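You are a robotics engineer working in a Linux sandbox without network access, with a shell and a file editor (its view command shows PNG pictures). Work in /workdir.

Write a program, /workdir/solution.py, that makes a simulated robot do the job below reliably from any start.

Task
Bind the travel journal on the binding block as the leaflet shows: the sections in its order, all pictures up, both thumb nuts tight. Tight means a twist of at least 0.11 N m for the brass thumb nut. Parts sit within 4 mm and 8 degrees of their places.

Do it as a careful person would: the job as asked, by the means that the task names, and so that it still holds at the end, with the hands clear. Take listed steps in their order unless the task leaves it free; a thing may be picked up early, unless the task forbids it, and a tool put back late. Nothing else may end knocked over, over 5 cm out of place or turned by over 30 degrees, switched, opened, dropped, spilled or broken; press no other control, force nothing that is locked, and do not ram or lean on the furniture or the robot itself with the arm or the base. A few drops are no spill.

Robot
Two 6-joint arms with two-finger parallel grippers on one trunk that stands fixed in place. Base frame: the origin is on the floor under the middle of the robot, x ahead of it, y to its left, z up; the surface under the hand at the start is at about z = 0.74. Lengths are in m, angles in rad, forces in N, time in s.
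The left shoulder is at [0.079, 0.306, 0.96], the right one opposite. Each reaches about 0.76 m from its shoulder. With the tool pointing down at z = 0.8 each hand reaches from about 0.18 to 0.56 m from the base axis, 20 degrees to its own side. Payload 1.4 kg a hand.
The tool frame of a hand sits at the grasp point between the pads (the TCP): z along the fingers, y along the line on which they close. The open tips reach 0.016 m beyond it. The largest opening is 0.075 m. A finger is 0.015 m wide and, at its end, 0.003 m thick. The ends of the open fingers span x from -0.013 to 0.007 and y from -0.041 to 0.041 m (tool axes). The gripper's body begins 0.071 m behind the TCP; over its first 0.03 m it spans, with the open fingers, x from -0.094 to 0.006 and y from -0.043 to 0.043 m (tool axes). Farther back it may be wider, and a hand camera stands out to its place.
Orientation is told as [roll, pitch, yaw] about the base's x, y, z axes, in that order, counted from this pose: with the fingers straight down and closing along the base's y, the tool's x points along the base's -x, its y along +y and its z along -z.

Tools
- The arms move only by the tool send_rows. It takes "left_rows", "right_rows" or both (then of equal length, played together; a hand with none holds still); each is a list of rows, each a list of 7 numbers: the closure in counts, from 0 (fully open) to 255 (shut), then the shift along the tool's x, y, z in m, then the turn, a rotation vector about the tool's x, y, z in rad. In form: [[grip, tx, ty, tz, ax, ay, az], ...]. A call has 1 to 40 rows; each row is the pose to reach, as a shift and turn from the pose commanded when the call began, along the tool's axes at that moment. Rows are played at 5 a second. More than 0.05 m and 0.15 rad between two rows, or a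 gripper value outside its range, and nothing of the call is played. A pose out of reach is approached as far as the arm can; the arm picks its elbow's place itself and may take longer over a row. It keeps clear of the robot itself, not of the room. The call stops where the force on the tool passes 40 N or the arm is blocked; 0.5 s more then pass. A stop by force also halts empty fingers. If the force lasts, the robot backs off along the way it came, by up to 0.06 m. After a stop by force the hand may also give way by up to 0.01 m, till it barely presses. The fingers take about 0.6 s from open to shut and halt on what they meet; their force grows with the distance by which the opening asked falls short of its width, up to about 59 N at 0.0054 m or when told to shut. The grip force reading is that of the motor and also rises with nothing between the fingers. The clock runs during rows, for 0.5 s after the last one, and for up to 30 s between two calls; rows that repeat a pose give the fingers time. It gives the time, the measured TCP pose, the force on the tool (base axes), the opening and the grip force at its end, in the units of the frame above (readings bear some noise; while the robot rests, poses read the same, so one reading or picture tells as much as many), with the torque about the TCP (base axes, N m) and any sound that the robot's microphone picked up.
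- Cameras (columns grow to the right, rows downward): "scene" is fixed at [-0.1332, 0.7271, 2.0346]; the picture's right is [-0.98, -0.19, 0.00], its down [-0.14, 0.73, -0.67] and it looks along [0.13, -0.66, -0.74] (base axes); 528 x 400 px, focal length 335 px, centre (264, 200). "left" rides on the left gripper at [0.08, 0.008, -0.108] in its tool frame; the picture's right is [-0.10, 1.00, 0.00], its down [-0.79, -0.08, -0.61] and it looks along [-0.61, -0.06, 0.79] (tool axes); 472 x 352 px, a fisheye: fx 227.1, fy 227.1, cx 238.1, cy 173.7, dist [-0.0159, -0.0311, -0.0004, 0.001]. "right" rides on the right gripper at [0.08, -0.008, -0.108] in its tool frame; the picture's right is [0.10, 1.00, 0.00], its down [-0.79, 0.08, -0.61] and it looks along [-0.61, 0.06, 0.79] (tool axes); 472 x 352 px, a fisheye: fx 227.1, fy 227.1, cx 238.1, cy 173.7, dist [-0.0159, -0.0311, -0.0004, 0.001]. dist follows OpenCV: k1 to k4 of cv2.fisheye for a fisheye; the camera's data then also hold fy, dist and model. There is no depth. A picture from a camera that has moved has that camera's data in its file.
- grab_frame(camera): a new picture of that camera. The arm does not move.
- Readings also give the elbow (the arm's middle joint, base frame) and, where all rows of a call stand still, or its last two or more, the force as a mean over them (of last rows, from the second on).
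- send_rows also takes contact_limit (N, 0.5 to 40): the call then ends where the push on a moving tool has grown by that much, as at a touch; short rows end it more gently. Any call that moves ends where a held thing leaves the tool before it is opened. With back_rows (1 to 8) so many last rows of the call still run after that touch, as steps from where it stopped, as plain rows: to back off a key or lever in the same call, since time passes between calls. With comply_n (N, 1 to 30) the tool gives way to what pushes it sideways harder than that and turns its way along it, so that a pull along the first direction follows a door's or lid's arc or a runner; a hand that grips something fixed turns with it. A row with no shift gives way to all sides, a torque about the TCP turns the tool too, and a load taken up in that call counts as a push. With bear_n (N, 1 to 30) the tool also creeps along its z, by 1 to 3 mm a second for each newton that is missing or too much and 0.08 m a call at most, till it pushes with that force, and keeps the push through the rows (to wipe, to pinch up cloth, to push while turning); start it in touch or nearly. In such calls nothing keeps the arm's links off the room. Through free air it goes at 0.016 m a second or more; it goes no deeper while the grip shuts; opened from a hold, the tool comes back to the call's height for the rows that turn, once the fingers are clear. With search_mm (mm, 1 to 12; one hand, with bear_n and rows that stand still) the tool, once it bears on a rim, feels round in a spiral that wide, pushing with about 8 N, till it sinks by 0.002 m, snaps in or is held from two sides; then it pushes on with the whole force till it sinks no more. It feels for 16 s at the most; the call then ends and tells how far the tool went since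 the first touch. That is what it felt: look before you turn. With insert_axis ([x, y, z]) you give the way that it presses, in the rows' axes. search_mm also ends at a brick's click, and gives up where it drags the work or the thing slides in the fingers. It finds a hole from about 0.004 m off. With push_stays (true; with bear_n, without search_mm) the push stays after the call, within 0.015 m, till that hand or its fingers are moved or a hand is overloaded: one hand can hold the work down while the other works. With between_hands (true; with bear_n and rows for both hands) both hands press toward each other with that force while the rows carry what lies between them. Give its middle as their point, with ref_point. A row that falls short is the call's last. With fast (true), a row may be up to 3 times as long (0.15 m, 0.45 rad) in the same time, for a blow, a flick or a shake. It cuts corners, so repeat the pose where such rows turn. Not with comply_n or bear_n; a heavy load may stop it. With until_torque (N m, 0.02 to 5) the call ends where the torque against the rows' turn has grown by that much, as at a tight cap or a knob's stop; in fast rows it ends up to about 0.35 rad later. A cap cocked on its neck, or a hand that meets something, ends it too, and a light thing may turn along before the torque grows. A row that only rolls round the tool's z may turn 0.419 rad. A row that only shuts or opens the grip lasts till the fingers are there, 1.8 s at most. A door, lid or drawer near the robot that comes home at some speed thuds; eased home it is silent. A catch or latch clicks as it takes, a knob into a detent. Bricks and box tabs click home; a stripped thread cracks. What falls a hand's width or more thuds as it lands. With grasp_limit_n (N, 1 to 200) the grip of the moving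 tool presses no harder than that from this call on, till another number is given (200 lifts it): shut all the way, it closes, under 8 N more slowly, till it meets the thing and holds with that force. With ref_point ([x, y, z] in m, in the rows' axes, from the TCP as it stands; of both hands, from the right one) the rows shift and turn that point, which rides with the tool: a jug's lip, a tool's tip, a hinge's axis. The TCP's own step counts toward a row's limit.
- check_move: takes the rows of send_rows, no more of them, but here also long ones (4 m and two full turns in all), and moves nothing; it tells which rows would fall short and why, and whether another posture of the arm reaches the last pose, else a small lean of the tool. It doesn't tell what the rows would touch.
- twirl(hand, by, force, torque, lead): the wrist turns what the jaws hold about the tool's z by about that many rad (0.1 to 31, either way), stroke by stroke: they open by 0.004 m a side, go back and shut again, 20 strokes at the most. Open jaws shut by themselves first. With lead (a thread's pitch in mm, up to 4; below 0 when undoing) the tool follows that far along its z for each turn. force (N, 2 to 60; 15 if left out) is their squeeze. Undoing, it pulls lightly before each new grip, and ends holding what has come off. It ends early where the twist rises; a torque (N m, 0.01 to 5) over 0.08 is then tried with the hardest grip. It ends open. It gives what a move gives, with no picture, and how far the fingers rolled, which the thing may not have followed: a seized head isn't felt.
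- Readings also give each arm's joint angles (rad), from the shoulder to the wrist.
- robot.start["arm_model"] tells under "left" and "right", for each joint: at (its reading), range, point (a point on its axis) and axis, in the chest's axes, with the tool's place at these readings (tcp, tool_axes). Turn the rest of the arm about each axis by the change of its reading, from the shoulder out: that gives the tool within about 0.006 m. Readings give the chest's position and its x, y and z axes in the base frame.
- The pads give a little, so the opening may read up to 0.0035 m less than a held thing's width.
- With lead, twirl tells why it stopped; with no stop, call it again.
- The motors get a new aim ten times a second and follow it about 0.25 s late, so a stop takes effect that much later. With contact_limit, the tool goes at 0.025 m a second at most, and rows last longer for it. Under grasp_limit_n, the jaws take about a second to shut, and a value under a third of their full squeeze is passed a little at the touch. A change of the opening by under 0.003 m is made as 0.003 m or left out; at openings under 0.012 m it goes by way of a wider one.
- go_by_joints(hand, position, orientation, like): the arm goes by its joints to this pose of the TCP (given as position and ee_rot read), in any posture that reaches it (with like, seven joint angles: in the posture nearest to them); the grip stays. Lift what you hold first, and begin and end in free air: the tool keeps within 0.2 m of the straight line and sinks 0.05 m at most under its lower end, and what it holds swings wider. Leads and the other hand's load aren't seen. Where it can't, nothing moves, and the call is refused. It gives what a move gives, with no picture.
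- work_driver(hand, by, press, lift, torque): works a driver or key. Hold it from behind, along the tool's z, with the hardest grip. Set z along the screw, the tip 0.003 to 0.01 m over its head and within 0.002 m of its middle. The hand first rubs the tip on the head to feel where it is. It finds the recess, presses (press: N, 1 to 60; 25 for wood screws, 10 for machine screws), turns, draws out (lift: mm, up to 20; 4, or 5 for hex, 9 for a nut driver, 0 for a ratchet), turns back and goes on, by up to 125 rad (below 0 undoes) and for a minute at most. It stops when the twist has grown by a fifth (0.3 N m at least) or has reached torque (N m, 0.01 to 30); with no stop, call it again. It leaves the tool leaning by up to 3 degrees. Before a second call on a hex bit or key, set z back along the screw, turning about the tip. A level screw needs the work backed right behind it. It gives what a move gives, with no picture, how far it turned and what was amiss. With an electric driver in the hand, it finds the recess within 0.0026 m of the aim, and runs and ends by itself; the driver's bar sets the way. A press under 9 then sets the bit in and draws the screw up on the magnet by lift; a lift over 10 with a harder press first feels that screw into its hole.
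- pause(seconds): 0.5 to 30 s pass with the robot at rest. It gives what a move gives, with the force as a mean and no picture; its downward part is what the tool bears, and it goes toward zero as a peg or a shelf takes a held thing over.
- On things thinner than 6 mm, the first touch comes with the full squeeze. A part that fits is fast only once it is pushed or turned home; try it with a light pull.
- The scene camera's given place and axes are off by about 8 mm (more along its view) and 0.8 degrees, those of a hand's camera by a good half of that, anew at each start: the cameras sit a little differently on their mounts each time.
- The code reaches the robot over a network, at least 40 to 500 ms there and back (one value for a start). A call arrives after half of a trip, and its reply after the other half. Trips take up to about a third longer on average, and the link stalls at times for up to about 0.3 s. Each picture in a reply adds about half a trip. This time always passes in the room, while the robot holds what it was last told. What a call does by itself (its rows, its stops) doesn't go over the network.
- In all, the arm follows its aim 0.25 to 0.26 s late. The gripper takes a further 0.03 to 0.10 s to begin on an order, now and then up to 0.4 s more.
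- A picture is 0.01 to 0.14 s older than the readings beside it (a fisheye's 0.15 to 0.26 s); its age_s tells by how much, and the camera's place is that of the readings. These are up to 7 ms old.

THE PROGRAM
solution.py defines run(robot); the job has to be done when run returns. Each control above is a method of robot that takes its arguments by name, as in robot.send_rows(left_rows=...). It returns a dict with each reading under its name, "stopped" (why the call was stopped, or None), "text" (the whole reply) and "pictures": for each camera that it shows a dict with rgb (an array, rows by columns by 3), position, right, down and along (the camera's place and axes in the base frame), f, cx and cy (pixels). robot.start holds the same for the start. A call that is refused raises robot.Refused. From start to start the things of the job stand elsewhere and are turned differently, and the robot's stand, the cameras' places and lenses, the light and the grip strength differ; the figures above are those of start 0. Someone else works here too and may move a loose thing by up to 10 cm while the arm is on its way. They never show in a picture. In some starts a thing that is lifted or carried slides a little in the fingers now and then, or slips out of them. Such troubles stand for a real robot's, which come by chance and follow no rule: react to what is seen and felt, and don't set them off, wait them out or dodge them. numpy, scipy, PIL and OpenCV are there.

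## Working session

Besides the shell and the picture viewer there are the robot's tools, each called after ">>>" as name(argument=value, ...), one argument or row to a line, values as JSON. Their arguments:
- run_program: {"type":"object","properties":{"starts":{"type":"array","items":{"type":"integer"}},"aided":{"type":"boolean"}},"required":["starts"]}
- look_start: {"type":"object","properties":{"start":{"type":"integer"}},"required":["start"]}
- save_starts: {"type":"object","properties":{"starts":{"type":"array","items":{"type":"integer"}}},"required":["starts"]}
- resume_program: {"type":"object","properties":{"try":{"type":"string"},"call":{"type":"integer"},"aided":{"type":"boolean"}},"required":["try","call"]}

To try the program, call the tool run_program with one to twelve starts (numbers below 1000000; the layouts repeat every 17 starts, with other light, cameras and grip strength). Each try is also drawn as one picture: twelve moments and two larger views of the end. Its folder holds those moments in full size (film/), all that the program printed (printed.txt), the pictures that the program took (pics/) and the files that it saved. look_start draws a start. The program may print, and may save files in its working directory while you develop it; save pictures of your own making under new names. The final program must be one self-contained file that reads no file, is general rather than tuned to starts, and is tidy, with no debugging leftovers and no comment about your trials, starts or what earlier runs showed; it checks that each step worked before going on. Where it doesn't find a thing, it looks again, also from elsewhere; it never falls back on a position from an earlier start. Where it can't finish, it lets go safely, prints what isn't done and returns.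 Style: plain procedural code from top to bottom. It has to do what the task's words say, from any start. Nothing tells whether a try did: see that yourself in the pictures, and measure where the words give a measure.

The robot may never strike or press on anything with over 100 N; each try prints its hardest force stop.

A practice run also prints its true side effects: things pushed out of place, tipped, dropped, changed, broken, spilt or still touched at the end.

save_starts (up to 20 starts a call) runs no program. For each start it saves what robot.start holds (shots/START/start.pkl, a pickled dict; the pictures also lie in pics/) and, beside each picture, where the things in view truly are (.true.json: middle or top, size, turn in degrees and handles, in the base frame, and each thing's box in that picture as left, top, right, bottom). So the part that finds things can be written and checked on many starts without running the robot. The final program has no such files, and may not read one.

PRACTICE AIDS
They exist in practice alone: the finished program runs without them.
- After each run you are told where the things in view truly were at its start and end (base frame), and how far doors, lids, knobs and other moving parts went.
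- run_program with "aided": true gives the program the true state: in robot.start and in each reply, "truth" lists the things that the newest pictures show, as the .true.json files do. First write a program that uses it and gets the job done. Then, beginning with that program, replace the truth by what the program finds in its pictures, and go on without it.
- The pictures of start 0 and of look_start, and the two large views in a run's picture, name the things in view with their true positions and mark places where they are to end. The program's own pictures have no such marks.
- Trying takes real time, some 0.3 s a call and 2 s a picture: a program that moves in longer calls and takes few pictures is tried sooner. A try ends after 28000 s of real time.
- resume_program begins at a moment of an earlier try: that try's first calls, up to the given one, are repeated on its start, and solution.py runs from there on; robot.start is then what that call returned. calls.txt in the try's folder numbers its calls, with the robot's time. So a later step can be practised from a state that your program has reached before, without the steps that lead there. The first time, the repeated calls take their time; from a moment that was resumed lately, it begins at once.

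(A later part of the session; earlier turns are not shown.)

```bash
cd /workdir && ls && wc -l src/*.py
```

```text
__pycache__
a.py
ba.py
build.py
bv.py
bv2.py
bv3.py
camtrue.pkl
cj.py
cols.pkl
crop.py
d1.txt
d2.txt
data.py
dev.py
dry.py
dry.sh
dry2.py
dv.py
e1.py
e10.py
e11.py
e12.py
e13.py
e14.py
e15.py
e16.py
e17.py
e18.py
e2.py
e3.py
e30.py
e4.py
e40.py
e41.py
e42.py
e43.py
e44.py
e5.py
e6.py
e7.py
e8.py
e9.py
ed.py
ev.py
ev2.py
fb.pkl
fb.py
fb2.py
fb3.py
fingercal.py
fingercal2.py
fr.py
harness.py
hd.py
keep.py
keep2.py
kin.py
l4.py
l4b.py
lay.pkl
lay.py
lg.py
mksurv.py
mont.py
obs.pkl
old
oor.py
ov.py
pics
pl.pkl
pl.py
pl2.py
pl3.py
pl4.py
qs.py
rect.pkl
runs
shots
sight.pkl
solution.py
src
src_bak_035
st.sh
start0
surv
sv.py
t1.py
t2.py
t3.py
t30.py
t31.py
t32.py
t33.py
t34.py
t35.py
t36.pkl
t36.py
t4.py
t40.py
t41.py
t42.py
t43.py
t44.py
t45.py
t46.py
t47.py
t48.py
t49.py
t5.py
t50.py
t51.py
t52.py
t53.py
t54.py
t55.py
t56.py
t6.py
t60.py
t61.py
t62.py
t63.py
t64.py
t65.py
t66.py
t67.py
t68.py
t69.py
t7.py
t8.py
t9.py
tips.py
tr.sh
truth.py
tt.py
v
vis.py
x1.py
x2.py
x_bar.py
   156 src/10_geometry.py
   321 src/20_camera.py
   297 src/30_arms.py
   232 src/40_models.py
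   207 src/42_spotting.py
   173 src/45_travel.py
   182 src/50_survey.py
   242 src/52_finding.py
   314 src/55_grasps.py
   218 src/60_handling.py
   296 src/70_steps.py
   101 src/80_screwing.py
    38 src/90_run.py
  2777 total
```

```bash
cd /workdir && cat src/60_handling.py
```

```text
# ---------------------------------------------------------------- taking and putting down

# How far a held thing may have shifted and turned along the tool's axes.
LOOSENESS = {"plate": (0.003, 0.0005, 0.002, 0.02, 0.05, 0.01), "bar": (0.002, 0.0005, 0.002, 0.005, 0.005, 0.02),
             "washer": (0.002, 0.0005, 0.002, 0.008, 0.005, 0.008), "nut": (0.002, 0.0005, 0.002, 0.008, 0.005, 0.008)}
PLATE_SLIDES = list(product((0,), (0, 0.003), (0, -0.07, 0.07, -0.14, 0.14)))
SMALL_SLIDES = [(x, 0, 0) for x in (0, -0.002, 0.002, -0.004, 0.004, -0.006, 0.006)]


def grips(arm, width):
    return width - 0.0045 < arm.opening < width + 0.003


def hold_at(arm, T):
    """The tool pose that puts the held thing at T."""
    return T @ inverse(arm.held.T)


def lift(job, arm, height, speed=0.05):
    move(job, arm, within_reach(arm, shifted(tool_of(arm), UP * height)), speed=speed, rest=1)


def see_held(job, view):
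    """Measures how the held thing sits in the fingers, where it may have slid or tipped. Returns how far it has.

    A small part looks the same when it is nearer and higher, so its height is kept as it was felt.
    """
    arm, held, tool = view.arm, view.arm.held, tool_at(view.arm, view.q)
    if not grips(arm, held.grasp.width):
        raise RuntimeError("the %s has left the fingers" % held.name)
    small, fits = held.name not in PAINTS, []
    for x, z, pitch in SMALL_SLIDES if small else PLATE_SLIDES:
        guess = tool @ pose(PAD_POINT + (x, 0, z), turn((0, pitch, 0))) @ pose(-PAD_POINT) @ held.T
        lever = np.kron(np.eye(2), tool[:3, :3])
        lever[:3, 3:] = np.cross(tool[:3, :3].T, guess[:3, 3] - apply(tool, PAD_POINT)).T
        covariance = lever @ np.diag(LOOSENESS[kind_of(held.name)]) ** 2 @ lever.T
        if small:
            covariance -= np.outer(covariance[2], covariance[2]) / (covariance[2, 2] + 1e-9)
            fits.append(fit_outline(view, slid_to(view, guess, (tool @ held.T)[2, 3]), outline_of(held.name), covariance, (3, 2, 2)))
        else:
            fits.append(fit_flat(view, guess, outline_of(held.name), covariance, (6, 4, 3, 2)))
        if fits[0].support > 0.8:
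            break
    fit = max(fits, key=lambda fit: worth(fit) * ((1.9 if small else 1.3) if fit is fits[0] else 1))
    held.seen = fit.support > (0.65 if small else 0.45) and fit.seen > 0.3
    if not held.seen:
        return 0.0
    before, held.T = held.T, inverse(tool) @ fit.T
    return np.linalg.norm(apply(held.T, corners_of(held.name)) - apply(before, corners_of(held.name)), axis=1).max()


def feel_floor(job, name, plan, view, T):
    """Touches what a low part lies on with the open fingers, as its height is hard to see. Returns its pose by that."""
    arm, goal, tips = plan.arm, T @ plan.grasp.T, hand_points(plan.grasp.gap)
    floor = T[2, 3] - table_height(T, kind_of(name)) + TABLE_Z
    over = apply(goal, tips)[:, 2].min() - floor
    if not -0.001 < over < 0.004:
        return T
    move(job, arm, shifted(goal, UP * 0.008), within_reach(arm, shifted(goal, UP * (-over - 0.006))), speed=0.03)
    return slid_to(view, T, T[2, 3] + apply(tool_of(arm), tips)[:, 2].min() - floor)


def pick(job, name, plan):
    """Takes a thing; False if it was not as expected."""
    arm, g, thing = plan.arm, plan.grasp, job.things[name]
    arm.gap = g.gap
    above = thing.T @ g.T
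    misses = sum(np.linalg.norm(failed[:3, 3] - above[:3, 3]) < 0.012 for failed in job.failed_grasps)
    job.failed_grasps.append(above)
    above = shifted(above, UP * (apply(thing.T, corners_of(name))[:, 2].max() + 0.01 - apply(above, hand_points(g.gap))[:, 2].min()))
    travel(job, arm, within_reach(arm, above))
    view = look(job, arm)
    T = see(job, view, name)
    if T is None and misses > 1:  # it has just been seen there from elsewhere, once more
        T = thing.T
    if T is None or (name == "back" and holes_first(view, T) is not T):
        job.things[name].sure = False
        return False
    if name in NUTS + WASHERS:
        T = feel_floor(job, name, plan, view, T)
    goal = T @ g.T
    if name in WASHERS and not is_lying(T):  # it is so flat that the fingertips must brush what it lies on
        goal = shifted(goal, -0.002 * UP)
    move(job, arm, shifted(goal, UP * 0.008), goal, speed=0.03)
    settle(job, arm, goal, within=(0.001, 0.0012, 0.015, 0.02), tries=3)
    before = tool_of(arm)
    blocked = before[2, 3] - goal[2, 3] > 0.003
    job.handled.add(name)
    if not blocked:
        set_grip(job, arm, 0, GRIP_FORCE[kind_of(name)] * (1 + 7 * abs(g.point[0])), 7)
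    if blocked or not grips(arm, g.width):
        job.things[name].sure = False
        set_grip(job, arm, g.gap, rows=4)
        lift(job, arm, 0.03)
        return False
    arm.held = Record(name=name, T=inverse(before) @ T, points=corners_of(name), grasp=g, origin=T)
    arm.held.T[1, 3] -= apply(arm.held.T, g.point)[1]
    del job.things[name], job.failed_grasps[-1]
    lift(job, arm, 0.02, speed=0.04)
    see_held(job, look(job, arm))
    return True


def let_go(job, arm, rise=0.03):
    held = arm.held
    job.things[held.name], arm.held = thing_at(tool_of(arm) @ held.T, sure=False), None
    set_grip(job, arm, held.grasp.gap, rows=4)
    lift(job, arm, rise)


def put_down(job, arm, goal):
    """Puts the held thing down at a stop on its way."""
    name, origin = arm.held.name, arm.held.origin
    travel(job, arm, within_reach(arm, hold_at(arm, shifted(goal.T, UP * 0.015))))
    see_held(job, look(job, arm))
    T = hold_at(arm, goal.T)
    lowest = apply(goal.T, corners_of(name))[:, 2].min() if name in PAINTS else apply(T, load_points(arm))[:, 2].min()
    T = shifted(T, UP * (goal.floor + 0.0005 - lowest))
    move(job, arm, shifted(T, UP * 0.008), T, speed=0.03)
    let_go(job, arm)
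    thing = job.things[name]
    if name in PAINTS:
        job.things[name] = thing_at(levelled(thing.T, goal.floor + thickness(name)), level=abs(goal.floor - REST_Z) < 1e-6)
    else:
        stance = thing.T if is_lying(thing.T) else upright(thing.T)
        height = goal.floor - TABLE_Z + table_height(stance, kind_of(name))
        job.things[name] = thing_at(shifted(stance, UP * (height - stance[2, 3])), goal.floor == BLOCK_Z, not is_lying(origin))


def slide(job, name, contact, direction, length):
    """Slides a thing with the shut fingertips, after the plates that lie in its way."""
    length, ahead = free_way(job, name, contact, direction, length)
    if ahead:
        find(job, ahead)
        gap = (job.things[ahead].T[:3, 3] - job.things[name].T[:3, 3]) @ direction - 2 * PLATE_HALF[1]
        if gap - length < FINGER_ROOM:
            slide(job, ahead, contact, direction, length - gap + FINGER_ROOM + 0.004)
            gap = (job.things[ahead].T[:3, 3] - job.things[name].T[:3, 3]) @ direction - 2 * PLATE_HALF[1]
            length = min(length, gap - 0.8 * FINGER_ROOM)
    hook = plan_hook(job, name, contact, direction, length) if length > 0.003 else None
    if hook is None:
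        return
    arm, thing = hook.arm, job.things[name]
    arm.gap = 0.0
    top = apply(thing.T, corners_of(name))[:, 2].max()
    rise = top + 0.008 - apply(hook.first, hand_points(0))[:, 2].min()
    travel(job, arm, within_reach(arm, shifted(hook.first, UP * rise)))
    move(job, arm, hook.first, speed=0.03)
    settle(job, arm, hook.first, within=(0.003, 0.001, 0.05, 0.05), tries=2)
    job.things[name] = thing_at(pushed(thing.T, contact, direction, length), sure=False)
    move(job, arm, hook.last, speed=0.03)
    move(job, arm, within_reach(arm, shifted(hook.last, UP * rise - 0.004 * direction)), rest=1)
    find(job, name)


def fetch(job, name, goals, rise):
    """Takes a thing in a grasp that suits one of the goals. It may be slid nearer or change hands on the way."""
    def best_plan(T):
        grasps = grasps_for(name, T)
        direct = None if is_lying(T) and not goals[0].floor else plan_move(job, name, T, grasps, goals, rise)
        if cost_of(direct) <= 2 or (direct and stops >= 2):
            return direct
        relay = plan_move(job, name, T, grasps, stops_for(job, name, spare_places(job, name, T), goals, rise), 0.015)
        return min(direct, relay, key=cost_of)

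    stops = 0
    for _ in range(12):
        find(job, name)
        T = job.things[name].T
        plan = best_plan(T)
        way = plan_slide(job, name, lambda T: cost_of(best_plan(T)), cost_of(plan)) if plan is None or plan.grasp.cost > 1.3 else None
        if way:
            slide(job, name, way.contact, way.direction, way.length)
            if distance(job.things[name].T, T) > 0.005:
                continue
        if plan is None:
            raise RuntimeError("there is no way to take the %s" % name)
        if pick(job, name, plan):
            if any(plan.goal is goal for goal in goals):
                return plan
            put_down(job, plan.arm, plan.goal)
            stops += 1
    raise RuntimeError("the %s could not be taken" % name)


def free_hands(job):
    """After a mishap: notes what was lost, puts down what is still held and lifts the hands."""
    for arm in job.arms.values():
        take_readings(job, job.robot.pause(seconds=1.0))
        held = arm.held
        if held and not grips(arm, held.grasp.width):
            job.things[held.name] = thing_at(levelled(tool_of(arm) @ held.T, REST_Z), sure=False)
            arm.held = None
        elif held:
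            lift(job, arm, max(TRAVEL_Z - apply(tool_of(arm), load_points(arm))[:, 2].min(), 0.001), speed=0.03)
            g = Record(**{**vars(held.grasp), "T": inverse(held.T)})
            plan = plan_move(job, held.name, None, [g], spare_places(job, held.name, tool_of(arm) @ held.T), 0.015, [arm])
            floor = apply(held.origin, corners_of(held.name))[:, 2].min()
            put_down(job, arm, plan.goal if plan else goal_at(held.origin, floor=floor))
        elif arm.opening < arm.gap - 0.002 or (arm.gap == 0 and arm.opening > 0.002):
            set_grip(job, arm, min(arm.opening + 0.012, FULL_OPENING), rows=4)


def persist(job, step, *arguments):
    """Tries a step till it has worked; after a few mishaps the last one is passed on."""
    mishap = None
    for _ in range(6):
        try:
            if mishap:
                free_hands(job)
            if "block" in job.things and not job.things["block"].sure:
                find_block(job)
            return step(job, *arguments)
        except (RuntimeError, job.robot.Refused) as error:
            mishap = error
    raise RuntimeError(mishap)
```

```bash
cd /workdir && cat src/55_grasps.py
```

```text
# ---------------------------------------------------------------- choosing a grasp

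PAD_POINT = np.array([-0.001, 0, 0.0105])
GRIP_FORCE = {"plate": 25, "bar": 45, "washer": 15, "nut": 15}


def grasp(point, yaw, tilt, roll, width, cost=0.0, lowest=None, spare=0.013):
    """A tool pose in an upright frame with the pads' ends round a point; the higher fingertip may be set to a height."""
    R = hand_turn(yaw, tilt, roll)
    T = pose(point - R @ PAD_POINT, R)
    if lowest is not None:
        tips = [apply(T, [(0.005, y, TIP_DEPTH), (-0.0058, y, TIP_DEPTH)])[:, 2].min() for y in (width / 2, -width / 2)]
        T = shifted(T, UP * (lowest - max(tips)))
    return Record(T=T, point=np.array(point, float), width=width, gap=min(width + spare, FULL_OPENING), cost=cost, tilt=tilt)


def plate_grasps(name):
    """Grasps across the plate's width, by its long edges; the shallow ones are for a plate on a flat top."""
    grasps = []
    for yaw in (0, np.pi):
        for u in (-0.073, -0.033, -0.018, 0, 0.018, 0.033, 0.073):
            for tilt in np.radians((-33, -24, -12, 0, 12, 24, 33, 39)):
                cost = abs(u + 0.015) * 8 + 0.6 * abs(tilt) + (0.7 if yaw else 0) + (abs(u) > 0.05)
                grasps.append(grasp((u, 0, 0), yaw, tilt, 0, 2 * PLATE_HALF[1], cost + 3 + 3 * abs(tilt), 0.0005 - thickness(name)))
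                for roll in np.radians((0, -3, 3, -6, 6, -9, 9, -12, 12)):
                    lowest = -thickness(name) - 0.002 - 0.002 * abs(np.sin(tilt)) + 0.01 * abs(roll)
                    grasps.append(grasp((u, 0, 0), yaw, tilt, roll, 2 * PLATE_HALF[1], cost + 9 * abs(roll), lowest))
    return grasps


def bar_grasps():
    """Grasps across both posts of the standing bar, or by one of them."""
    tilts = np.radians(np.arange(-32, 57, 8))
    both = [grasp((0, 0, 0.04), yaw, tilt, roll, 2 * (POST_Y + POST_RADIUS), abs(tilt - 0.15) + 9 * abs(roll), spare=0.018)
            for yaw in (0, np.pi) for tilt in tilts for roll in (0, -0.08, 0.08)]
    return both + [grasp((0, y, 0.04), yaw, tilt, 0, 2 * POST_RADIUS, 2 + abs(tilt), spare=0.016)
                   for y in (POST_Y, -POST_Y) for yaw in np.arange(12) * np.pi / 6 for tilt in tilts]


def ring_grasps(radius, lowest):
    """Grasps across a standing nut or washer."""
    return [grasp((0, 0, 0), yaw, tilt, roll, 2 * radius, 1.5 * abs(tilt) + 9 * abs(roll), lowest)
            for yaw in np.arange(24) * np.pi / 12 for tilt in np.radians((-20, -10, 0, 10, 20, 30, 37, 43, 48))
            for roll in ((0, -0.15, 0.15) if tilt > 0.6 else (0,))]


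def lying_grasps(name, T):
    """Grasps along the level y axis of a small part that lies on its side; round one post or a ring, they may roll far."""
    slight, rolls = (0, -0.07, 0.07), np.radians((0, -10, 10, -20, 20, -30, 30))
    if name == "bar":
        holds = [((0, 0, 0.028), 2 * (POST_Y + POST_RADIUS), 0, slight), ((0, 0, BAR_THICKNESS / 2), 2 * BAR_HALF[1], 0.3, slight)]
        holds += [((0, y, 0.028), 2 * POST_RADIUS, 2, rolls) for y in (POST_Y, -POST_Y)]
    else:
        holds = [((0, 0, 0), 2 * RING_SIZE[kind_of(name)][0], 0, rolls[:5])]
    grasps = []
    for point, width, cost, rolls in holds:
        on_posts = point[2] > BAR_THICKNESS
        for side, tilt, roll in product((np.pi / 2, -np.pi / 2), np.radians(np.arange(-35, 51, 5)), rolls):
            g = grasp(apply(T, point), np.arctan2(T[1, 1], T[0, 1]) + side, tilt, roll, width, cost + 4 * abs(roll))
            fingers = hand_points(g.gap)[:2 * len(FINGER_HULL)]
            lowest = apply(T, point)[2] - (0.0048 if name == "bar" else 0.0065)
            g.T, g.point = inverse(T) @ shifted(g.T, UP * (lowest - apply(g.T, fingers)[:, 2].min())), np.array(point, float)
            at_base = (np.abs(apply(g.T, fingers)[:, ::2] - (0, BAR_THICKNESS / 2)) < (BAR_HALF[0] + 0.004, 0.007)).all(1).any()
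            if apply(inverse(g.T), point)[2] < TIP_DEPTH - 0.002 and not (on_posts and at_base):
                grasps.append(g)
    return grasps


def grasps_for(name, T):
    kind = kind_of(name)
    if kind == "plate":
        return plate_grasps(name)
    if is_lying(T):
        return lying_grasps(name, T)
    if kind == "washer":
        on_peg = abs(T[2, 3] - PEG_Z - WASHER_HEIGHT / 2) < 0.001
        return ring_grasps(WASHER_RADIUS, -0.0038 if on_peg else 0.001 - WASHER_HEIGHT / 2)
    return bar_grasps() if kind == "bar" else ring_grasps(NUT_RADIUS, -0.0045)


def strain(arm, poses, rise, gap=FULL_OPENING):
    """What it costs the arm to be at these poses and a little above them; infinite where it cannot."""
    joints, room = room_at(arm, np.array([shifted(poses, UP * z) for z in (0, rise)]), gap)
    room, bend = room.min(0), joints[..., 2].min(0) - JOINT_LOW[2]
    across = np.maximum(-SIDE[arm.hand] * joints[0, ..., 0] - 0.85, 0)
    grounded = (poses[..., 2, :3] @ BODY_CORNERS.T).min(-1) + poses[..., 2, 3] < TABLE_Z + 0.008
    return np.where((room < 0) | grounded, np.inf, 0.6 * np.exp(-np.abs(bend) / 0.25) + 0.5 * np.exp(-np.abs(room) / 0.1) + 12 * across)


def doubts(job, name, T, grasps):
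    """What speaks against each grasp: that it failed before, or that the hand comes low over unknown things."""
    poses = T @ np.array([g.T for g in grasps])
    costs = np.zeros(len(grasps))
    for failed in job.failed_grasps:
        near = np.linalg.norm(poses[:, :3, 3] - failed[:3, 3], axis=1) < 0.012
        costs += 1.5 * near * (np.abs(poses[:, :3, 1] @ failed[:3, 1]) > 0.85) * (poses[:, :3, 2] @ failed[:3, 2] > 0.97)
    if name not in PAINTS and T[2, 3] < table_height(T, kind_of(name)) + 0.003:
        points = apply(poses, hand_points(grasps[0].gap))
        local, corners = apply(inverse(T), points), corners_of(name)
        own = ((local > corners.min(0) - 0.003) & (local < corners.max(0) + 0.003)).all(-1)
        costs += np.minimum(0.1 * ((points[..., 2] < TABLE_Z + 0.021) & ~own & ~is_bare(job, points)).sum(1), 1.5)
    return costs


def arrival_costs(arm, grasps, goals, rise):
    """What it costs the arm to be at each goal with each grasp."""
    poses = np.array([goal.T for goal in goals]) @ np.array([[g.T] for g in grasps])
    slants = np.array([[max(abs(g.tilt) - 0.3, 0)] for g in grasps]) * [goal.slant_cost for goal in goals]
    return strain(arm, poses, rise) + slants + [goal.cost for goal in goals]


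def plan_move(job, name, T, grasps, goals, rise, arms=None):
    """The cheapest arm, grasp and goal that take a thing from pose T (None if it is held) to one of the goals, or None."""
    if not goals or not grasps:
        return None
    arms = arms or list(job.arms.values())
    holds = np.array([g.T for g in grasps])
    own_costs = np.array([g.cost for g in grasps]) + (0 if T is None else doubts(job, name, T, grasps))
    costs = np.full((len(arms), len(grasps), len(goals)), np.inf)
    for k, arm in enumerate(arms):
        first = own_costs + (0 if T is None else strain(arm, T @ holds, 0.015))
        able = np.flatnonzero(np.isfinite(first))
        if len(able):
            costs[k, able] = first[able, None] + arrival_costs(arm, [grasps[i] for i in able], goals, rise)
    boxes, fitting, tests = obstacles(job, [name]), {}, 0
    first_boxes = obstacles(job) if name == "bar" else boxes
    for index in np.argsort(costs, axis=None)[:np.isfinite(costs).sum()]:
        k, i, j = np.unravel_index(index, costs.shape)
        if i not in fitting:
            fitting[i] = T is None or hand_fits(first_boxes, T @ holds[i], grasps[i].gap)
        tests += fitting[i]
        if fitting[i] and hand_fits(boxes, goals[j].T @ holds[i], grasps[i].gap):
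            return Record(arm=arms[k], grasp=grasps[i], goal=goals[j], cost=costs[k, i, j])
        if tests > 3000:
            break
    return None


def cost_of(plan):
    return plan.cost if plan else np.inf


def goal_at(T, cost=0.0, slant_cost=0.0, floor=None):
    """A pose to bring a thing to; floor is the height of what it is put down on, if it is a stop on the way."""
    return Record(T=T, cost=cost, slant_cost=slant_cost, floor=floor)


def outline_points(name):
    return np.vstack([border(low[0], high[0], low[1], high[1], 0.008) + (0, 0, z)
                      for low, high in boxes_of(name) for z in np.linspace(low[2], high[2], 2 + int((high[2] - low[2]) / 0.01))])


def off_centre(point):
    """How far a point is from where both arms reach best."""
    return np.hypot(point[0] - 0.35, point[1])


def places_at(name, T, points, costs):
    """Goals at which a small part is put down on these points. One that lies may be stood down leaning, or laid anew."""
    leans, goals = [(0, 0)], []
    if is_lying(T):
        leans = [(lean + flip, 3 * abs(lean)) for lean in (0, -0.15, 0.15, -0.3, 0.3) for flip in ((0,) if name == "bar" else (0, np.pi))]
        leans += [(side * lean_of(LYING_BAR if name == "bar" else LYING_RING), 2) for side in (1, -1)]
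    for (lean, extra), yaw in product(leans, np.arange(24) * np.pi / 12):
        stance = pose(R=turn((0, 0, yaw)) @ turn((0, lean, 0)))
        foot = np.r_[BAR_CENTRE * (name == "bar") * stance[:2, 2], apply(stance, corners_of(name))[:, 2].min() - 0.005]
        goals += [goal_at(shifted(stance, point - foot), cost + extra, name == "bar" and not is_lying(T), point[2])
                  for point, cost in zip(points, costs)]
    return goals


def spare_places(job, name, T):
    """Goals where a thing can be put down to be taken anew; those between the arms come first."""
    boxes = obstacles(job, [name], rests=False)
    empty = [rest for rest in job.rests.values() if clearance(boxes, apply(rest, patch(-0.085, 0.085, -0.028, 0.028, 0.014) + 0.002 * UP)).min() > 0.005]
    if name in PAINTS:
        return [goal_at(rest @ flat_pose(0, 0, thickness(name) + 0.001, yaw), floor=REST_Z) for rest in empty for yaw in (0, np.pi)]
    size = 0.05 if name == "bar" else 0.03
    room = cv2.distanceTransform(np.pad(job.bare > 0, 1).astype(np.uint8), cv2.DIST_L2, 5)[1:-1, 1:-1] * TABLE_CELL
    points = TABLE_POINTS[::4, ::4][(room > size)[::4, ::4]]
    points = list(points[clearance(obstacles(job, [name]), points) > size]) + [rest[:3, 3] + (TRAY_Z - REST_Z) * UP for rest in empty]
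    chosen = []
    for point in sorted(points, key=off_centre)[:600]:
        if point[0] > 0.24 and len(chosen) < 14 and all(np.linalg.norm(point - other) > 0.05 for other in chosen):
            chosen.append(point)
    return places_at(name, T, chosen, [off_centre(point) for point in chosen])


def upright(T):
    """The pose that a thing takes when it is stood down from this one."""
    return levelled(T @ pose(R=turn((0, np.pi * (T[2, 2] < 0), 0))), T[2, 3])


def add_onward_costs(job, name, stops, goals, rise, most):
    """Adds to each stop, all standing or all lying, what it will cost to go on from there to one of the goals."""
    if not stops:
        return
    starts = np.array([stop.T @ flat_pose(0, 0, 0, np.pi * (stop.T[2, 0] > 0)) if is_lying(stop.T) else upright(stop.T) for stop in stops])
    places, index = np.unique(np.round(starts[:, :2].reshape(-1, 8), 2), axis=0, return_index=True, return_inverse=True)[1:]
    grasps, onward = grasps_for(name, starts[0]), np.full(len(places), most)
    holds = np.array([g.T for g in grasps])
    for arm in job.arms.values():
        ends = [g.cost for g in grasps] + arrival_costs(arm, grasps, goals, rise).min(1)
        best = np.argsort(ends)[:60]
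        onward = np.minimum(onward, (ends[best] + strain(arm, starts[places, None] @ holds[best], 0.015)).min(1))
    for stop, cost in zip(stops, onward[index.ravel()]):
        stop.cost += 1.3 + cost


def stops_for(job, name, stops, goals, rise):
    """The places to stop at, each with what it will cost to go on from there; what lies has to be stood down first."""
    standing, lying = ([stop for stop in stops if is_lying(stop.T) == lies] for lies in (False, True))
    add_onward_costs(job, name, standing, goals, rise, 7.0)
    add_onward_costs(job, name, lying, standing + [goal for goal in goals if goal.floor], 0.015, 20.0)
    return stops


# ---------------------------------------------------------------- sliding far things nearer

FINGER_ROOM = 0.018


def borne(job, T):
    """Whether a plate's middle is well over the rails of the rests."""
    offsets = [v for u, v, _ in (apply(inverse(rest), T[:3, 3]) for rest in job.rests.values()) if abs(u) < 0.025 and abs(v) < 0.1]
    return bool(offsets) and min(offsets) < 0.02 and max(offsets) > -0.02


def pushed(T, contact, direction, length):
    """Where a plate gets to when a point of it is pushed along, as friction spread over it makes it turn."""
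    for _ in range(int(round(length / 0.0025))):
        lever = T[:3, :3] @ contact
        spin = UP * np.cross(lever, 0.0025 * direction)[2] / (0.052 ** 2 + lever @ lever)
        T = nudged(T, np.r_[0.0025 * direction - np.cross(spin, lever), spin])
    return T


def free_way(job, name, contact, direction, length):
    """How far a thing can be pushed, and the loose plate that has to go ahead of it, if there is one."""
    T = job.things[name].T
    racked = name in PAINTS and borne(job, T)
    movable = [other for other, thing in job.things.items() if racked and other in PAINTS and other != name and thing.on_block is None
               and abs((thing.T[:3, 3] - T[:3, 3]) @ T[:3, 0]) < 0.03 and 0 < (thing.T[:3, 3] - T[:3, 3]) @ direction < 0.25]
    boxes, corners = obstacles(job, [name] + movable, rests=not racked), corners_of(name)
    way = 0.0
    for step in np.arange(0.005, length + 0.005, 0.005):
        moved = pushed(T, contact, direction, step)
        ahead = apply(moved, outline_points(name)) + (0.014 if racked else 0.003) * direction
        new = clearance(Record(into=inverse(T)[None], low=corners.min(0) - 0.005, high=corners.max(0) + 0.005), ahead) > 0
        if clearance(boxes, ahead).min() < 0.001:
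            break
        if not (borne(job, moved) if racked else is_bare(job, ahead[new]).sum() >= 0.95 * new.sum()):
            break
        way = step
    return way, min(movable, key=lambda other: distance(job.things[other].T, T), default=None)


def plan_slide(job, name, price, to_beat):
    """The slide that brings a thing nearest to a handy distance from the robot, or None.

    A plate on a short rest cannot go far; one of its ends is swung round instead, if the price of taking it falls by that.
    """
    T = job.things[name].T
    middle = apply(T, corners_of(name).mean(0))
    arm = min(job.arms.values(), key=lambda arm: bearing(arm, middle)[1])

    def shortfall(point):
        return max(bearing(arm, point)[1] - (0.51 if name in PAINTS else 0.56), 0.243 - point[0])

    def ways(contacts, directions, length):
        options = [Record(contact=contact, direction=direction, length=free_way(job, name, contact, direction, length)[0])
                   for contact, direction in product(contacts, directions)]
        return [way for way in options if way.length > 0.008 and shortfall(middle) > 0.01]

    angle = 0.0 if middle[0] < 0.243 else bearing(arm, middle)[0] + np.pi
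    directions = [turn((0, 0, angle + off))[:, 0] for off in (0, 0.35, -0.35, 0.7, -0.7)]
    length = min(shortfall(middle) / 0.9, 0.15)
    if name in PAINTS and borne(job, T):
        directions = [unit(T[:3, 1] * (1, 1, 0)) * np.sign(T[:3, 1] @ directions[0])]
        if not borne(job, shifted(T, min(length, 0.045) * directions[0])):
            swings = [(price(pushed(T, **vars(way))), way) for way in ways(np.outer((-0.07, 0.07), (1, 0, 0)), directions, min(length, 0.04))
                      if plan_hook(job, name, **vars(way))]
            cost, way = min(swings, key=lambda swing: swing[0], default=(np.inf, None))
            return way if cost < to_beat - 1 or to_beat == np.inf else None
    left = [(shortfall(middle + way.length * way.direction), way) for way in ways([np.zeros(3)], directions, length)]
    short, way = min(left, key=lambda option: option[0], default=(np.inf, None))
    return way if to_beat == np.inf or (short < 0.02 and name in PAINTS) else None


def plan_hook(job, name, contact, direction, length):
    """The arm, and the poses between which its shut fingertips push a thing from behind."""
    T = job.things[name].T
    points = apply(T, outline_points(name))
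    middle = apply(T, contact + (0, 0, BAR_CENTRE * (name == "bar")))
    in_line = np.abs((points - middle) @ np.cross(direction, UP)) < 0.012
    behind = -((points[in_line] - middle) @ direction).min()
    bottom, top = points[in_line, 2].min(), points[in_line, 2].max()
    boxes, options = obstacles(job, [name]), []
    for lean, yaw, (depth, margin, cost) in product(np.radians(np.arange(0, 59, 3)), (np.pi / 2, -np.pi / 2),
                                                    ((1, 0.005, 0), (0.65, 0.001, 1))):
        R = turn(-lean * np.cross(direction, UP)) @ hand_turn(np.arctan2(-direction[1], -direction[0]) + yaw, 0)
        hull = hand_points(0) @ R.T
        height = top - depth * (top - max(bottom - 0.001, TABLE_Z + 0.002)) - hull[:, 2].min()
        front = (hull[hull[:, 2] + height < top + 0.001] @ direction).max()
        touch = np.r_[middle[:2], height] - (behind + front) * direction
        first, last = pose(touch - margin * direction, R), pose(touch + length * direction, R)
        options += [Record(arm=arm, first=first, last=last, cost=cost + 2 * lean + strain(arm, np.array([first, last]), 0.01, 0).sum())
                    for arm in job.arms.values()]
    for option in sorted(options, key=lambda option: option.cost):
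        if np.isfinite(option.cost) and all(hand_fits(boxes, P, 0) for P in (option.first, option.last)):
            return option
    return None
```

```bash
cd /workdir && cat st.sh; grep -n "front" runs/038_start83/trace.txt | cut -c1-220 | head -60
```

```text
# st.sh RUN fromstep tostep : condensed trace between checkpoints
f=runs/$1/trace.txt
n=$(grep -n "checkpoint $2\$" $f | cut -d: -f1); m=$(grep -n "checkpoint $3\$" $f | cut -d: -f1); [ -z "$m" ] && m='$'
sed -n "${n},${m}p" $f | grep -v "fit_outline\|settle\|look_at_block${4:+\\|$4}" | cut -c1-125 | awk '/swing/ {s=s" "$NF; next} {if (s!="") print "   swing:" s; s=""; print}'
308: 304    762 lay_plate front
318: 304    762  slide front [70.  0.  0.] [-997.    77.3   -0. ] 0.04
321: 311    780   inspect_plate front
324: 315    793  !! lay_plate: there is no way to take the front
326: 317    798 lay_plate front
336: 317    798  slide front [70.  0.  0.] [-991.5  130.5   -0. ] 0.04
339: 324    821   inspect_plate front
348: 328    834  pick front R c3.1 p[33.  0.  0.] t39 r-3 y180
351: 331    847   see front -> <640.4 21.9 756.6 y-114.2 l0.0>
355: 338    861  inspect_plate front
367: 341    873  slide front [70.  0.  0.] [-963.5  267.8   -0. ] 0.025
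370: 345    888   inspect_plate front
379: 347    895  pick front R c3.4 p[73.  0.  0.] t39 r0 y180
382: 350    907   see front -> <642.5 23.3 757.3 y-115.1 l0.0>
398: 369    947  plate_is_down R front <0.0 0.0 39.0 y0.0 l0.0>
```

```bash
cd /workdir && sed -n 308,400p runs/038_start83/trace.txt | cut -c1-170
```

```text
 304    762 lay_plate front
 304    762  plan_move  -> None
 304    762  plan_move  -> None
 304    762  plan_hook  -> L <688.3 81.8 767.0 y-94.4 l39.0> <648.4 84.9 767.0 y-94.4 l39.0>
 304    762  plan_move  -> None
 304    762  plan_move  -> None
 304    762  plan_hook  -> R <675.4 -57.6 765.0 y-94.4 l51.0> <630.6 -54.1 765.0 y-94.4 l51.0>
 304    762  plan_move  -> R c3.1 p[18.  0.  0.] t39 r-6 y180
 304    762  plan_move  -> R c4.7 p[18.  0.  0.] t39 r-6 y180 via<362.2 32.4 758.5 y-102.7 l0.0>
 304    762  plan_slide  -> c[70.  0.  0.] d[-997.    77.3   -0. ] l0.040
 304    762  slide front [70.  0.  0.] [-997.    77.3   -0. ] 0.04
 304    762   plan_hook  -> R <675.4 -57.6 765.0 y-94.4 l51.0> <630.6 -54.1 765.0 y-94.4 l51.0>
 309    775   settle  -> 5.231
 311    780   inspect_plate front
 315    793    fit_outline  -> fit s0.29 v1.00 m0.00 <652.2 3.9 747.9 y-106.4 l2.8>
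 315    793    inspect_plate -> True
 315    793  !! lay_plate: there is no way to take the front
 315    793 free_hands 
 317    798 lay_plate front
 317    798  plan_move  -> None
 317    798  plan_move  -> R c6.3 p[73.  0.  0.] t-33 r6 y-0 via<458.4 -200.1 758.5 y-84.0 l0.0>
 317    798  plan_hook  -> L <689.9 82.3 767.0 y-97.5 l39.0> <650.2 87.5 767.0 y-97.5 l39.0>
 317    798  plan_move  -> None
 317    798  plan_move  -> None
 317    798  plan_hook  -> R <669.6 -56.3 765.0 y-97.5 l51.0> <625.0 -50.4 765.0 y-97.5 l51.0>
 317    798  plan_move  -> R c2.8 p[18.  0.  0.] t39 r-3 y180
 317    798  plan_move  -> R c4.3 p[18.  0.  0.] t39 r-3 y180 via<362.2 32.4 758.5 y-102.7 l0.0>
 317    798  plan_slide  -> c[70.  0.  0.] d[-991.5  130.5   -0. ] l0.040
 317    798  slide front [70.  0.  0.] [-991.5  130.5   -0. ] 0.04
 317    798   plan_hook  -> R <669.6 -56.3 765.0 y-97.5 l51.0> <625.0 -50.4 765.0 y-97.5 l51.0>
 322    816   settle  -> 2.879
 324    821   inspect_plate front
 328    834    fit_outline  -> fit s0.76 v1.00 m0.00 <644.9 20.3 750.8 y-114.9 l2.2>
 328    834    inspect_plate -> True
 328    834  plan_move  -> R c3.1 p[33.  0.  0.] t39 r-3 y180
 328    834  plan_move  -> R c4.6 p[33.  0.  0.] t39 r-3 y180 via<362.2 32.4 758.5 y-102.7 l0.0>
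 328    834  plan_hook  -> L <692.0 79.3 766.5 y66.8 l42.0> <678.2 85.2 766.5 y66.8 l42.0>
 328    834  plan_move  -> R c3.4 p[33.  0.  0.] t39 r-6 y180
 328    834  plan_move  -> R c5.0 p[33.  0.  0.] t39 r-6 y180 via<362.2 32.4 758.5 y-102.7 l0.0>
 328    834  plan_slide  -> None
 328    834  pick front R c3.1 p[33.  0.  0.] t39 r-3 y180
 331    847   fit_outline  -> fit s0.88 v1.00 m0.00 <640.3 21.8 756.3 y-114.2 l0.7>
 331    847   fit_outline  -> fit s0.90 v1.00 m0.00 <640.4 21.9 756.6 y-114.2 l0.4>
 331    847   see front -> <640.4 21.9 756.6 y-114.2 l0.0>
 335    855   settle  -> 2.062
 336    857   shut -> 23.2
 338    861   pick -> False
 338    861  inspect_plate front
 341    873   fit_outline  -> fit s0.90 v1.00 m0.00 <649.4 22.5 756.7 y-105.5 l0.3>
 341    873   inspect_plate -> True
 341    873  plan_move  -> R c4.5 p[73.  0.  0.] t39 r-6 y180
 341    873  plan_move  -> R c6.1 p[73.  0.  0.] t39 r-6 y180 via<362.2 32.4 758.5 y-102.7 l0.0>
 341    873  plan_hook  -> L <695.7 82.3 766.5 y-105.5 l42.0> <652.4 94.3 766.5 y-105.5 l42.0>
 341    873  plan_move  -> None
 341    873  plan_move  -> None
 341    873  plan_hook  -> L <656.8 -52.2 765.0 y-105.5 l51.0> <627.9 -44.2 765.0 y-105.5 l51.0>
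 341    873  plan_move  -> R c3.2 p[18.  0.  0.] t39 r-6 y180
 341    873  plan_move  -> R c4.8 p[18.  0.  0.] t39 r-6 y180 via<362.2 32.4 758.5 y-102.7 l0.0>
 341    873  plan_slide  -> c[70.  0.  0.] d[-963.5  267.8   -0. ] l0.025
 341    873  slide front [70.  0.  0.] [-963.5  267.8   -0. ] 0.025
 341    873   plan_hook  -> L <656.8 -52.2 765.0 y-105.5 l51.0> <627.9 -44.2 765.0 y-105.5 l51.0>
 343    883   settle  -> 0.6673
 345    888   inspect_plate front
 347    895    fit_outline  -> fit s0.94 v1.00 m0.00 <640.4 26.2 755.5 y-114.4 l0.4>
 347    895    inspect_plate -> True
 347    895  plan_move  -> R c3.4 p[73.  0.  0.] t39 r0 y180
 347    895  plan_move  -> R c4.9 p[73.  0.  0.] t39 r0 y180 via<362.2 32.4 758.5 y-102.7 l0.0>
 347    895  plan_hook  -> L <695.4 78.1 766.5 y65.6 l42.0> <677.2 86.3 766.5 y65.6 l42.0>
 347    895  plan_move  -> R c3.8 p[73.  0.  0.] t39 r0 y180
 347    895  plan_move  -> R c5.4 p[73.  0.  0.] t39 r0 y180 via<362.2 32.4 758.5 y-102.7 l0.0>
 347    895  plan_slide  -> None
 347    895  pick front R c3.4 p[73.  0.  0.] t39 r0 y180
 350    907   fit_outline  -> fit s0.85 v1.00 m0.00 <642.6 23.3 757.2 y-115.1 l0.7>
 350    907   fit_outline  -> fit s0.84 v1.00 m0.00 <642.5 23.3 757.3 y-115.1 l0.4>
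 350    907   see front -> <642.5 23.3 757.3 y-115.1 l0.0>
 354    914   settle  -> 0.3399
 355    917   shut -> 55.4
 357    919   see_held  -> 0.004095
 357    919   pick -> True
 359    927  see_held  -> 8.757e-05
 359    927  fit_outline  -> fit s0.96 v0.51 m0.00 <517.6 42.5 770.7 y-99.1 l0.5>
 359    927  fit_outline  -> fit s0.96 v0.50 m0.00 <517.8 43.3 770.3 y-99.1 l0.2>
 359    927  see block 0.12 -> <517.8 43.3 770.3 y-99.1 l0.0>
 359    927  fit_outline  -> fit s0.89 v0.45 m0.00 <529.1 115.4 766.3 y-99.1 l0.0>
 359    927  look_at_block  -> (,<517.5 43.3 770.2 y-99.0 l0.0>)
 363    937  settle  -> 0.9127
 364    937  see_held  -> 0.0002867
 366    941  see_held  -> 0.0002019
 366    941  too_high  -> -0.01279
 367    943  too_high  -> -0.001292
 369    947  plate_is_down R front <0.0 0.0 39.0 y0.0 l0.0>
 370    947   fit_outline  -> fit s0.76 v1.00 m0.00 <514.1 38.7 812.5 y-100.1 l0.6>
 370    947   plate_is_down -> True
```

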